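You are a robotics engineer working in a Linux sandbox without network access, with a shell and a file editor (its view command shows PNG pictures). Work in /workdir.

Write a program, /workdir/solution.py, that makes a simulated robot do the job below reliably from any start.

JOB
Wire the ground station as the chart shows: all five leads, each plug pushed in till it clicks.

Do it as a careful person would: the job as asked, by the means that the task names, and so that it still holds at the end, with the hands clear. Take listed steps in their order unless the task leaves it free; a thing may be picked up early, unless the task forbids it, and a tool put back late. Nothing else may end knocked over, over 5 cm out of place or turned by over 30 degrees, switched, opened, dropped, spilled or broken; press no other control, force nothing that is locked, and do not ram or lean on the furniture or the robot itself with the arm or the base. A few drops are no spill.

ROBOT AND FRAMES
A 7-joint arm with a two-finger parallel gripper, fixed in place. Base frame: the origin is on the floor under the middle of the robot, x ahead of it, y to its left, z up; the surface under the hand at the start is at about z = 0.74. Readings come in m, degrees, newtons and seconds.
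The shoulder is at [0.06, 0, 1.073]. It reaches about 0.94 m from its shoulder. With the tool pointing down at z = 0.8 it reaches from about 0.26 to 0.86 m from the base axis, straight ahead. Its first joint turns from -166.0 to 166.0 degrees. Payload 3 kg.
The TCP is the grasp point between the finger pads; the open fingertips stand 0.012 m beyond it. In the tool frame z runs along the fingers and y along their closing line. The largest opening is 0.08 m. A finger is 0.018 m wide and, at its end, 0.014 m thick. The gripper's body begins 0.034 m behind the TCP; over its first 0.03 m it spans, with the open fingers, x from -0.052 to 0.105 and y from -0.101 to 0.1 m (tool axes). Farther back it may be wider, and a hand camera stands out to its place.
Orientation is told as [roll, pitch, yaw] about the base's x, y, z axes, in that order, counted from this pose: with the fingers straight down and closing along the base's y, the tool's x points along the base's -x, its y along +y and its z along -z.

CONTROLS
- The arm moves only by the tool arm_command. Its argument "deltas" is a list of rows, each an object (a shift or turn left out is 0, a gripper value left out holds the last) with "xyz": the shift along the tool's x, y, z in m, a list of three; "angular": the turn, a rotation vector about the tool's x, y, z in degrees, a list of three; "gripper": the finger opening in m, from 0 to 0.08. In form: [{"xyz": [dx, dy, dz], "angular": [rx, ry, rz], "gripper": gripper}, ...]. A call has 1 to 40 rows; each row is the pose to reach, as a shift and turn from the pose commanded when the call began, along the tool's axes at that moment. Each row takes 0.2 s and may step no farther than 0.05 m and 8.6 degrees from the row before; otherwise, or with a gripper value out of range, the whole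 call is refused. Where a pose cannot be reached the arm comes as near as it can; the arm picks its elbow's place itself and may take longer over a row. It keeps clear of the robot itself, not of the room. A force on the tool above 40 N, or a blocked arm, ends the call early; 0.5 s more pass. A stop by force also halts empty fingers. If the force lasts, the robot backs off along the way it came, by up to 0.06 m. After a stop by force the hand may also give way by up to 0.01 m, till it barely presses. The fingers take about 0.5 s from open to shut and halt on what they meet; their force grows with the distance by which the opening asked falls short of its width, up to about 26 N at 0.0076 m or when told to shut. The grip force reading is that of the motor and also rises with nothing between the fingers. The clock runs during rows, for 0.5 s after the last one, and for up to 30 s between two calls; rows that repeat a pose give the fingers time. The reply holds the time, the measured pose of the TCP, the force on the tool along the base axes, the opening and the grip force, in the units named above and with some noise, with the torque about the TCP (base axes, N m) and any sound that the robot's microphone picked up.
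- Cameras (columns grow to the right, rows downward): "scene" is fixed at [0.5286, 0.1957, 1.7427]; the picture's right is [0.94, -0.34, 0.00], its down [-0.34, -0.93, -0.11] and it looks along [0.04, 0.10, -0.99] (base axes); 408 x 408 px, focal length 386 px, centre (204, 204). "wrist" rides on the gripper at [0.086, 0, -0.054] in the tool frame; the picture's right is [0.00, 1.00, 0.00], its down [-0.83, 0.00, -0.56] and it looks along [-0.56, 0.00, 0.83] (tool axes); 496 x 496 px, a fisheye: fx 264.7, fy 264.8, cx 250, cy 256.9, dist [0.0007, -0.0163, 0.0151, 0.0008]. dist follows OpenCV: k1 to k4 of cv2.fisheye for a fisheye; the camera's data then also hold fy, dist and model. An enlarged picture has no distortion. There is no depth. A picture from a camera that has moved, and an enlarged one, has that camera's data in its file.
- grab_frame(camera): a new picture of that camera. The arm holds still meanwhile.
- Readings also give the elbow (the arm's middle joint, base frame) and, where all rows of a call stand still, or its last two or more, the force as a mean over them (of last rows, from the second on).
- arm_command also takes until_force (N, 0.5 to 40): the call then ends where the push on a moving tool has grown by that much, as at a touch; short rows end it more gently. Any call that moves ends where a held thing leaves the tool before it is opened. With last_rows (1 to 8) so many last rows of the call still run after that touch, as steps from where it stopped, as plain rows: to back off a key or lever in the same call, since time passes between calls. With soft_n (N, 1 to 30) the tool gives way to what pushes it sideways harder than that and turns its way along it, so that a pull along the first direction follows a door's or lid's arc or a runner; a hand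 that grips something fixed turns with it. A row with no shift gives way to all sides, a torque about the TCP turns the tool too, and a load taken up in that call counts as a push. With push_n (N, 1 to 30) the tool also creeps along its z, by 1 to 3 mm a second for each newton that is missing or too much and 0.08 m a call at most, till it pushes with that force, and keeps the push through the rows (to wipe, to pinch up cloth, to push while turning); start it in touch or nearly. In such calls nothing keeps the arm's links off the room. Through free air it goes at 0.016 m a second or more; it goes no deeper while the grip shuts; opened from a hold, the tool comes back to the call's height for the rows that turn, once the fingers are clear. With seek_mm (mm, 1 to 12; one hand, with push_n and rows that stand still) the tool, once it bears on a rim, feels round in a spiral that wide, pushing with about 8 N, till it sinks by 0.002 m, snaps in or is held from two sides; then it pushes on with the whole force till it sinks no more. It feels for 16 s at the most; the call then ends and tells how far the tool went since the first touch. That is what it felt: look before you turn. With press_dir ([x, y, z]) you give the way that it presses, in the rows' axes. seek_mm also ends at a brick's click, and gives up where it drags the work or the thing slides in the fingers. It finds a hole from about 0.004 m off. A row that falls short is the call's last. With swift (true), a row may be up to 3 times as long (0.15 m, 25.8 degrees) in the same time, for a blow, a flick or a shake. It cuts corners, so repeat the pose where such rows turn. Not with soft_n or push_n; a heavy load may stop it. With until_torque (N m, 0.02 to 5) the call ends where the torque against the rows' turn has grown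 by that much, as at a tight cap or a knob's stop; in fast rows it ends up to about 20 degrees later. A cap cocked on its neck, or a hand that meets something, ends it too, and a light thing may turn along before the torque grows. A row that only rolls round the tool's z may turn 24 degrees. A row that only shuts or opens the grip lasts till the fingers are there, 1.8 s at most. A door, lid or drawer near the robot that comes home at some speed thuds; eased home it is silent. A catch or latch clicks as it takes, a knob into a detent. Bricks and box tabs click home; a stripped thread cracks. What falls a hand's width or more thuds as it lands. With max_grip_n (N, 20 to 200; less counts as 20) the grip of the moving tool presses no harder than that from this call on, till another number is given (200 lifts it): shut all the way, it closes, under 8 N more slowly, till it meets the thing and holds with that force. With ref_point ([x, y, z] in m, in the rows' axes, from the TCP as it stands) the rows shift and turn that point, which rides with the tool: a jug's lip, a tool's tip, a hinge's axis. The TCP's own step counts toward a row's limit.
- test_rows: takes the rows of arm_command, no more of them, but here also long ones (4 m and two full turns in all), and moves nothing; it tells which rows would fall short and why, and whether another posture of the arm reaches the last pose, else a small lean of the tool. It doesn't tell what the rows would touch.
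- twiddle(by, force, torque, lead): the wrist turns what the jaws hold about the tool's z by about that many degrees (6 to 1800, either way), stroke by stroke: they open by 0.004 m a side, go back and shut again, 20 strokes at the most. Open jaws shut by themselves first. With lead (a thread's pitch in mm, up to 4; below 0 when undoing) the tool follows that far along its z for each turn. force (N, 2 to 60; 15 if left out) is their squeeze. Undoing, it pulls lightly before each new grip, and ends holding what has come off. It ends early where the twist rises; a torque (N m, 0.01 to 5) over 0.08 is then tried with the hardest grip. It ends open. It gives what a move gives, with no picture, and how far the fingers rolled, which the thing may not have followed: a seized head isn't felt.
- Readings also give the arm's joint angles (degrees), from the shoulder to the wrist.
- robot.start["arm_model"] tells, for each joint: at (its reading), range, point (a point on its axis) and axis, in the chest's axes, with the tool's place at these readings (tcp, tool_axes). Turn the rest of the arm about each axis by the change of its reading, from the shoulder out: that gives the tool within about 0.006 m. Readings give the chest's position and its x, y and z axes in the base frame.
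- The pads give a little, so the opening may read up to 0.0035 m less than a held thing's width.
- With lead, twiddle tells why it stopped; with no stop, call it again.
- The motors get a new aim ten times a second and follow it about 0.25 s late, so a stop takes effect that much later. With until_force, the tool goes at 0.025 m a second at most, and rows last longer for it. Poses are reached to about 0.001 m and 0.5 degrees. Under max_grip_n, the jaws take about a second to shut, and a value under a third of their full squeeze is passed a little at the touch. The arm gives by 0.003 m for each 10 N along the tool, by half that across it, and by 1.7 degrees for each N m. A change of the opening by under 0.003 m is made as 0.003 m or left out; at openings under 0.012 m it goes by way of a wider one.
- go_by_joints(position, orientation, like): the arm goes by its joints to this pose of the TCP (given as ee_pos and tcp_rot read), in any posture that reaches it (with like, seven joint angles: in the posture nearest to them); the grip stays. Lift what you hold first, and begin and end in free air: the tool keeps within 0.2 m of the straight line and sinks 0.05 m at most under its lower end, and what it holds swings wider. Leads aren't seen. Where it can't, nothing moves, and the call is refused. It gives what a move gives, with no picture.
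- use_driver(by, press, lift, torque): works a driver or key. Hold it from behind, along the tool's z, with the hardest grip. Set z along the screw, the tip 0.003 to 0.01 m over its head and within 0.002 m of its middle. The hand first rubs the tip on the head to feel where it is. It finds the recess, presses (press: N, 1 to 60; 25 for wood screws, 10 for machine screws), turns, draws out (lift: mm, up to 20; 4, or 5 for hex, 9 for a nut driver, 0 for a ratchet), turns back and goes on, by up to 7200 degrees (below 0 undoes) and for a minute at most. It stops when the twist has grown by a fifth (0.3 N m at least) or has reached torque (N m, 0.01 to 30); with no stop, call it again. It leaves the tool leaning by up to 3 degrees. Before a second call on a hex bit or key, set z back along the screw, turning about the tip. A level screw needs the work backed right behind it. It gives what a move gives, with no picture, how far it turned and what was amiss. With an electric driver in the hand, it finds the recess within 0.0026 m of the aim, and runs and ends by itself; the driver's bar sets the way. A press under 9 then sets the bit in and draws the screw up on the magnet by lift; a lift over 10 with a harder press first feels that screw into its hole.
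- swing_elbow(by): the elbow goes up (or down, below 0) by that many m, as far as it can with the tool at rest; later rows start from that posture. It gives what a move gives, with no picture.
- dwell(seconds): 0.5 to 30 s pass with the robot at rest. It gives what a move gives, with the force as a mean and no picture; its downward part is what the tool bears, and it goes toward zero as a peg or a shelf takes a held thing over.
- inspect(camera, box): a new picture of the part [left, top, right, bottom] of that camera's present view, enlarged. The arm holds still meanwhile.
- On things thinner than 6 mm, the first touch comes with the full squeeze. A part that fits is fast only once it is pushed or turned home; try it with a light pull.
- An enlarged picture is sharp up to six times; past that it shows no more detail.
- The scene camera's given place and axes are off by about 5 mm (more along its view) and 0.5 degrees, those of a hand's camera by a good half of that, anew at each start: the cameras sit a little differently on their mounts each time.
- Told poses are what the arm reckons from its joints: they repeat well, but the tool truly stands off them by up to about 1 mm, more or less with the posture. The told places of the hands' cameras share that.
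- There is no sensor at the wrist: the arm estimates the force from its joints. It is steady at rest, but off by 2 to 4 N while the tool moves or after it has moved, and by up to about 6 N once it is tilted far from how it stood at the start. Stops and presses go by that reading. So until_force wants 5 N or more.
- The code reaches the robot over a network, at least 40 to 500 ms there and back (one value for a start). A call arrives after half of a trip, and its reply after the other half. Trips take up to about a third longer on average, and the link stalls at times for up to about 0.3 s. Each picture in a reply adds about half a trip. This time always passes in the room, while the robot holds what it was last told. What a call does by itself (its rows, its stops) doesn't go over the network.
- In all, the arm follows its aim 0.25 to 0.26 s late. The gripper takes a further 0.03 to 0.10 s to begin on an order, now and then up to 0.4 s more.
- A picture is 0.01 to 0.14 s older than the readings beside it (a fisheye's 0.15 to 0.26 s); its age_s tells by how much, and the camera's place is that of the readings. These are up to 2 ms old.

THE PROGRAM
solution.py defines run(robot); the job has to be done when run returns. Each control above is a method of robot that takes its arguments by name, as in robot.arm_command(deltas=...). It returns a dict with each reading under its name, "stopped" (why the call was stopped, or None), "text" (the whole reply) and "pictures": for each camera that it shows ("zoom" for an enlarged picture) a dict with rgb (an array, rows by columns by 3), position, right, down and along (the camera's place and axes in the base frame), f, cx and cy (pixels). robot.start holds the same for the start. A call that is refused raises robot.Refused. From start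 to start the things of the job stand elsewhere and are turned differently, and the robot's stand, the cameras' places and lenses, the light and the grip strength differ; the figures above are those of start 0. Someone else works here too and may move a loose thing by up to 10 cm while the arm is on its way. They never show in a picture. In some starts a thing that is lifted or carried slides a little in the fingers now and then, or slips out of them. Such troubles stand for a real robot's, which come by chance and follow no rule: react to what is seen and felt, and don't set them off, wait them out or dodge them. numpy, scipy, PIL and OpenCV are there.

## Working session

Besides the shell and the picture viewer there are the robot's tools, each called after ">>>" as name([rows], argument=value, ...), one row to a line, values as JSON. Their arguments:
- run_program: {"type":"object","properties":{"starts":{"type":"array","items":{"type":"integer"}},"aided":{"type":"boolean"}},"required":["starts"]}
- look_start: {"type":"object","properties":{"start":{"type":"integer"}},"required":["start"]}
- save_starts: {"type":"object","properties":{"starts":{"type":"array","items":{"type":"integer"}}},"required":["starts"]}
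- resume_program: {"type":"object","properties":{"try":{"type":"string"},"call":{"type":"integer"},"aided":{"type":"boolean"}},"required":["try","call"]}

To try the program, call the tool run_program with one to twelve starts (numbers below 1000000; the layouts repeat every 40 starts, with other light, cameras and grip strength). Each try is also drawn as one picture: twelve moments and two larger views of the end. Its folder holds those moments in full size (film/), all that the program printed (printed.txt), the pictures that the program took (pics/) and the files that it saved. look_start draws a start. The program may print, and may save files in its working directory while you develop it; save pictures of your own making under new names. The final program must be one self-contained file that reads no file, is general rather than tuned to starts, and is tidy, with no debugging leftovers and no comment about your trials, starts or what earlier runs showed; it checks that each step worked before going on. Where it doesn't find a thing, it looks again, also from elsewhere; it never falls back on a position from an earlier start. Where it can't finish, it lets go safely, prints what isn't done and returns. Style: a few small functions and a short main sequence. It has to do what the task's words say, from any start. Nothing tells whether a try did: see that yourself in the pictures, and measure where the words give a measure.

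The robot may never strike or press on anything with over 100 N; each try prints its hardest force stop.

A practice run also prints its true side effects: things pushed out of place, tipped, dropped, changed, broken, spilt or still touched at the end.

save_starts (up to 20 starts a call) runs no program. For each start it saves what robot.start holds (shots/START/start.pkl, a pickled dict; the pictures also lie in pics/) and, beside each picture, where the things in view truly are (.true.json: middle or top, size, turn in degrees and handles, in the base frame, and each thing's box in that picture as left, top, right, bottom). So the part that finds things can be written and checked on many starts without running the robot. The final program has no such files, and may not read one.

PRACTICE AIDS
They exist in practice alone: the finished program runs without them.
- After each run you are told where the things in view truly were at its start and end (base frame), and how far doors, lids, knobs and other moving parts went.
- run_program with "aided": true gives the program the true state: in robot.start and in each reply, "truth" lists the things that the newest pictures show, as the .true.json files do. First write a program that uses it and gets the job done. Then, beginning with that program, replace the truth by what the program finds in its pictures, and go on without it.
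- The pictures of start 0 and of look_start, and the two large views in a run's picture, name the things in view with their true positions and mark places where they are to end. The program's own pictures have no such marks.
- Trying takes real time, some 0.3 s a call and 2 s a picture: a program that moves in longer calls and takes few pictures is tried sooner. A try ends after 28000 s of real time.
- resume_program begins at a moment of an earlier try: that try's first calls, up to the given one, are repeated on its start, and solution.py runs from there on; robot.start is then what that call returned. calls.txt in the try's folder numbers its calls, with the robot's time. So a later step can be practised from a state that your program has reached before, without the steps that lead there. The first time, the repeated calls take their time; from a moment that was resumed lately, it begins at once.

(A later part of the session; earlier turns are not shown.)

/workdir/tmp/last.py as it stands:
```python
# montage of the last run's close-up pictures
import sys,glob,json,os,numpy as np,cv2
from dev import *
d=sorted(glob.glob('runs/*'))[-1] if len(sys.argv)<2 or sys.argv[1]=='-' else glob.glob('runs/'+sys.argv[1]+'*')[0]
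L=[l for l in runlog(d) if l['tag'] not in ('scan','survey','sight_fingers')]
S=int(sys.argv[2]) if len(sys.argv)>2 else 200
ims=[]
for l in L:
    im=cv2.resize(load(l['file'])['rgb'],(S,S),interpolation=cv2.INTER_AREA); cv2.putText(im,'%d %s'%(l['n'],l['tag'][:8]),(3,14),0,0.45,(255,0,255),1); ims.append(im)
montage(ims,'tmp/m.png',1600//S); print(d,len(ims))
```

>>> resume_program(try="050_start194", call=773)

```text
start 194: the program ran to its end; ended at 1172 s after 66 calls; force stops 0; side effects: none; picture: runs/054_start194/film.png
truly, at the start (base frame, m): yellow lead middle [0.266, 0.518, 0.742]; yellow lead plug middle [0.323, 0.6, 0.745], turned -49.0 degrees; yellow lead plug middle [0.355, 0.564, 0.745], turned -49.0 degrees; red lead middle [0.333, 0.414, 0.744]; red lead plug middle [0.373, 0.526, 0.745], turned -27.0 degrees; red lead plug middle [0.405, 0.502, 0.745], turned -30.0 degrees; white lead middle [0.361, 0.372, 0.742]; white lead plug middle [0.44, 0.447, 0.744], turned -55.0 degrees; white lead plug middle [0.45, 0.397, 0.744], turned -53.0 degrees; blue lead middle [0.488, 0.285, 0.742]; blue lead plug middle [0.557, 0.377, 0.745], turned -42.0 degrees; blue lead plug middle [0.592, 0.344, 0.745], turned -42.0 degrees; black lead middle [0.481, 0.192, 0.742]; black lead plug middle [0.528, 0.278, 0.745], turned -42.0 degrees; black lead plug middle [0.563, 0.245, 0.745], turned -42.0 degrees
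truly, at the end (base frame, m): yellow lead middle [0.312, 0.552, 0.759]; yellow lead plug middle [0.344, 0.652, 0.776], turned -45.0 degrees; yellow lead plug middle [0.415, 0.582, 0.776], turned -45.0 degrees; red lead middle [0.369, 0.477, 0.758]; red lead plug middle [0.374, 0.617, 0.776], turned -44.0 degrees; red lead plug middle [0.515, 0.477, 0.776], turned -47.0 degrees; white lead middle [0.438, 0.35, 0.754]; white lead plug middle [0.33, 0.391, 0.747], turned -2.0 degrees; white lead plug middle [0.549, 0.441, 0.775], turned -35.0 degrees; blue lead middle [0.475, 0.373, 0.758]; blue lead plug middle [0.477, 0.514, 0.776], turned -44.0 degrees; blue lead plug middle [0.623, 0.368, 0.776], turned -45.0 degrees; black lead middle [0.556, 0.306, 0.765]; black lead plug middle [0.58, 0.412, 0.776], turned -45.0 degrees; black lead plug middle [0.66, 0.332, 0.776], turned -45.0 degrees
open gap 19.5 F [0.7, -0.8, 1.7] ff 0.1 z 13.3
13 25 3.8 0
light gap 14.3 F [1.4, 0.4, 0.1] ff 4.7 z 16.5
pressed gap 14.6 F [-3.8, -1.3, 5.8] ff 5.9 z 13.7
shut gap 13.8 F [0.2, -0.2, 0.1] ff 27.7 z 14.4
released gap 21.8 F [1.8, -0.4, 0.3] ff 0.0 z 13.6
13 25 3.8 10
light gap 14.6 F [1.5, -0.5, -1.3] ff 5.7 z 17.0
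   !! call 35 stopped in row 16: the held thing left the tool; the commanded pose is now the measured one [-1.1, -1.6, 0.7]
pressed gap 13.0 F [-1.1, -1.6, 0.7] ff 0.8 z 15.0
shut gap 12.0 F [-1.1, -1.1, -0.3] ff 28.9 z 15.0
released gap 21.8 F [1.7, -1.1, 1.3] ff 0.1 z 14.8
13.5 25 4.5 10
light gap 14.8 F [0.6, -1.2, -0.7] ff 3.9 z 16.7
   !! call 46 stopped in row 12: the held thing left the tool; the commanded pose is now the measured one [0.3, -0.6, -0.1]
pressed gap 12.2 F [0.3, -0.6, -0.1] ff 29.2 z 13.4
shut gap 12.2 F [0.2, -0.5, 0.0] ff 28.6 z 13.5
released gap 22.1 F [1.3, -0.9, 0.7] ff 0.1 z 12.8
12.2 25 4.5 10
light gap 14.0 F [1.3, -1.8, -0.3] ff 10.4 z 17.6
   !! call 57 stopped in row 18: the held thing left the tool; the commanded pose is now the measured one [-0.2, 0.0, 0.1]
pressed gap 12.0 F [-0.2, 0.0, 0.1] ff 29.0 z 14.9
shut gap 12.0 F [0.1, -0.1, 0.3] ff 29.1 z 14.8
released gap 21.8 F [2.1, -1.6, 0.9] ff 0.1 z 14.7
10 of 10 plugs have clicked home.
rounds 0 cal 0 0.00 outs [0.8, 0.8, 0.8, inf, 0.5, 1.2, 4.5, 0.2, 0.1, 0.7] real 168
```

```bash
cd /workdir && ./py tmp/last.py - 177
```

```text
runs/054_start194 17
```

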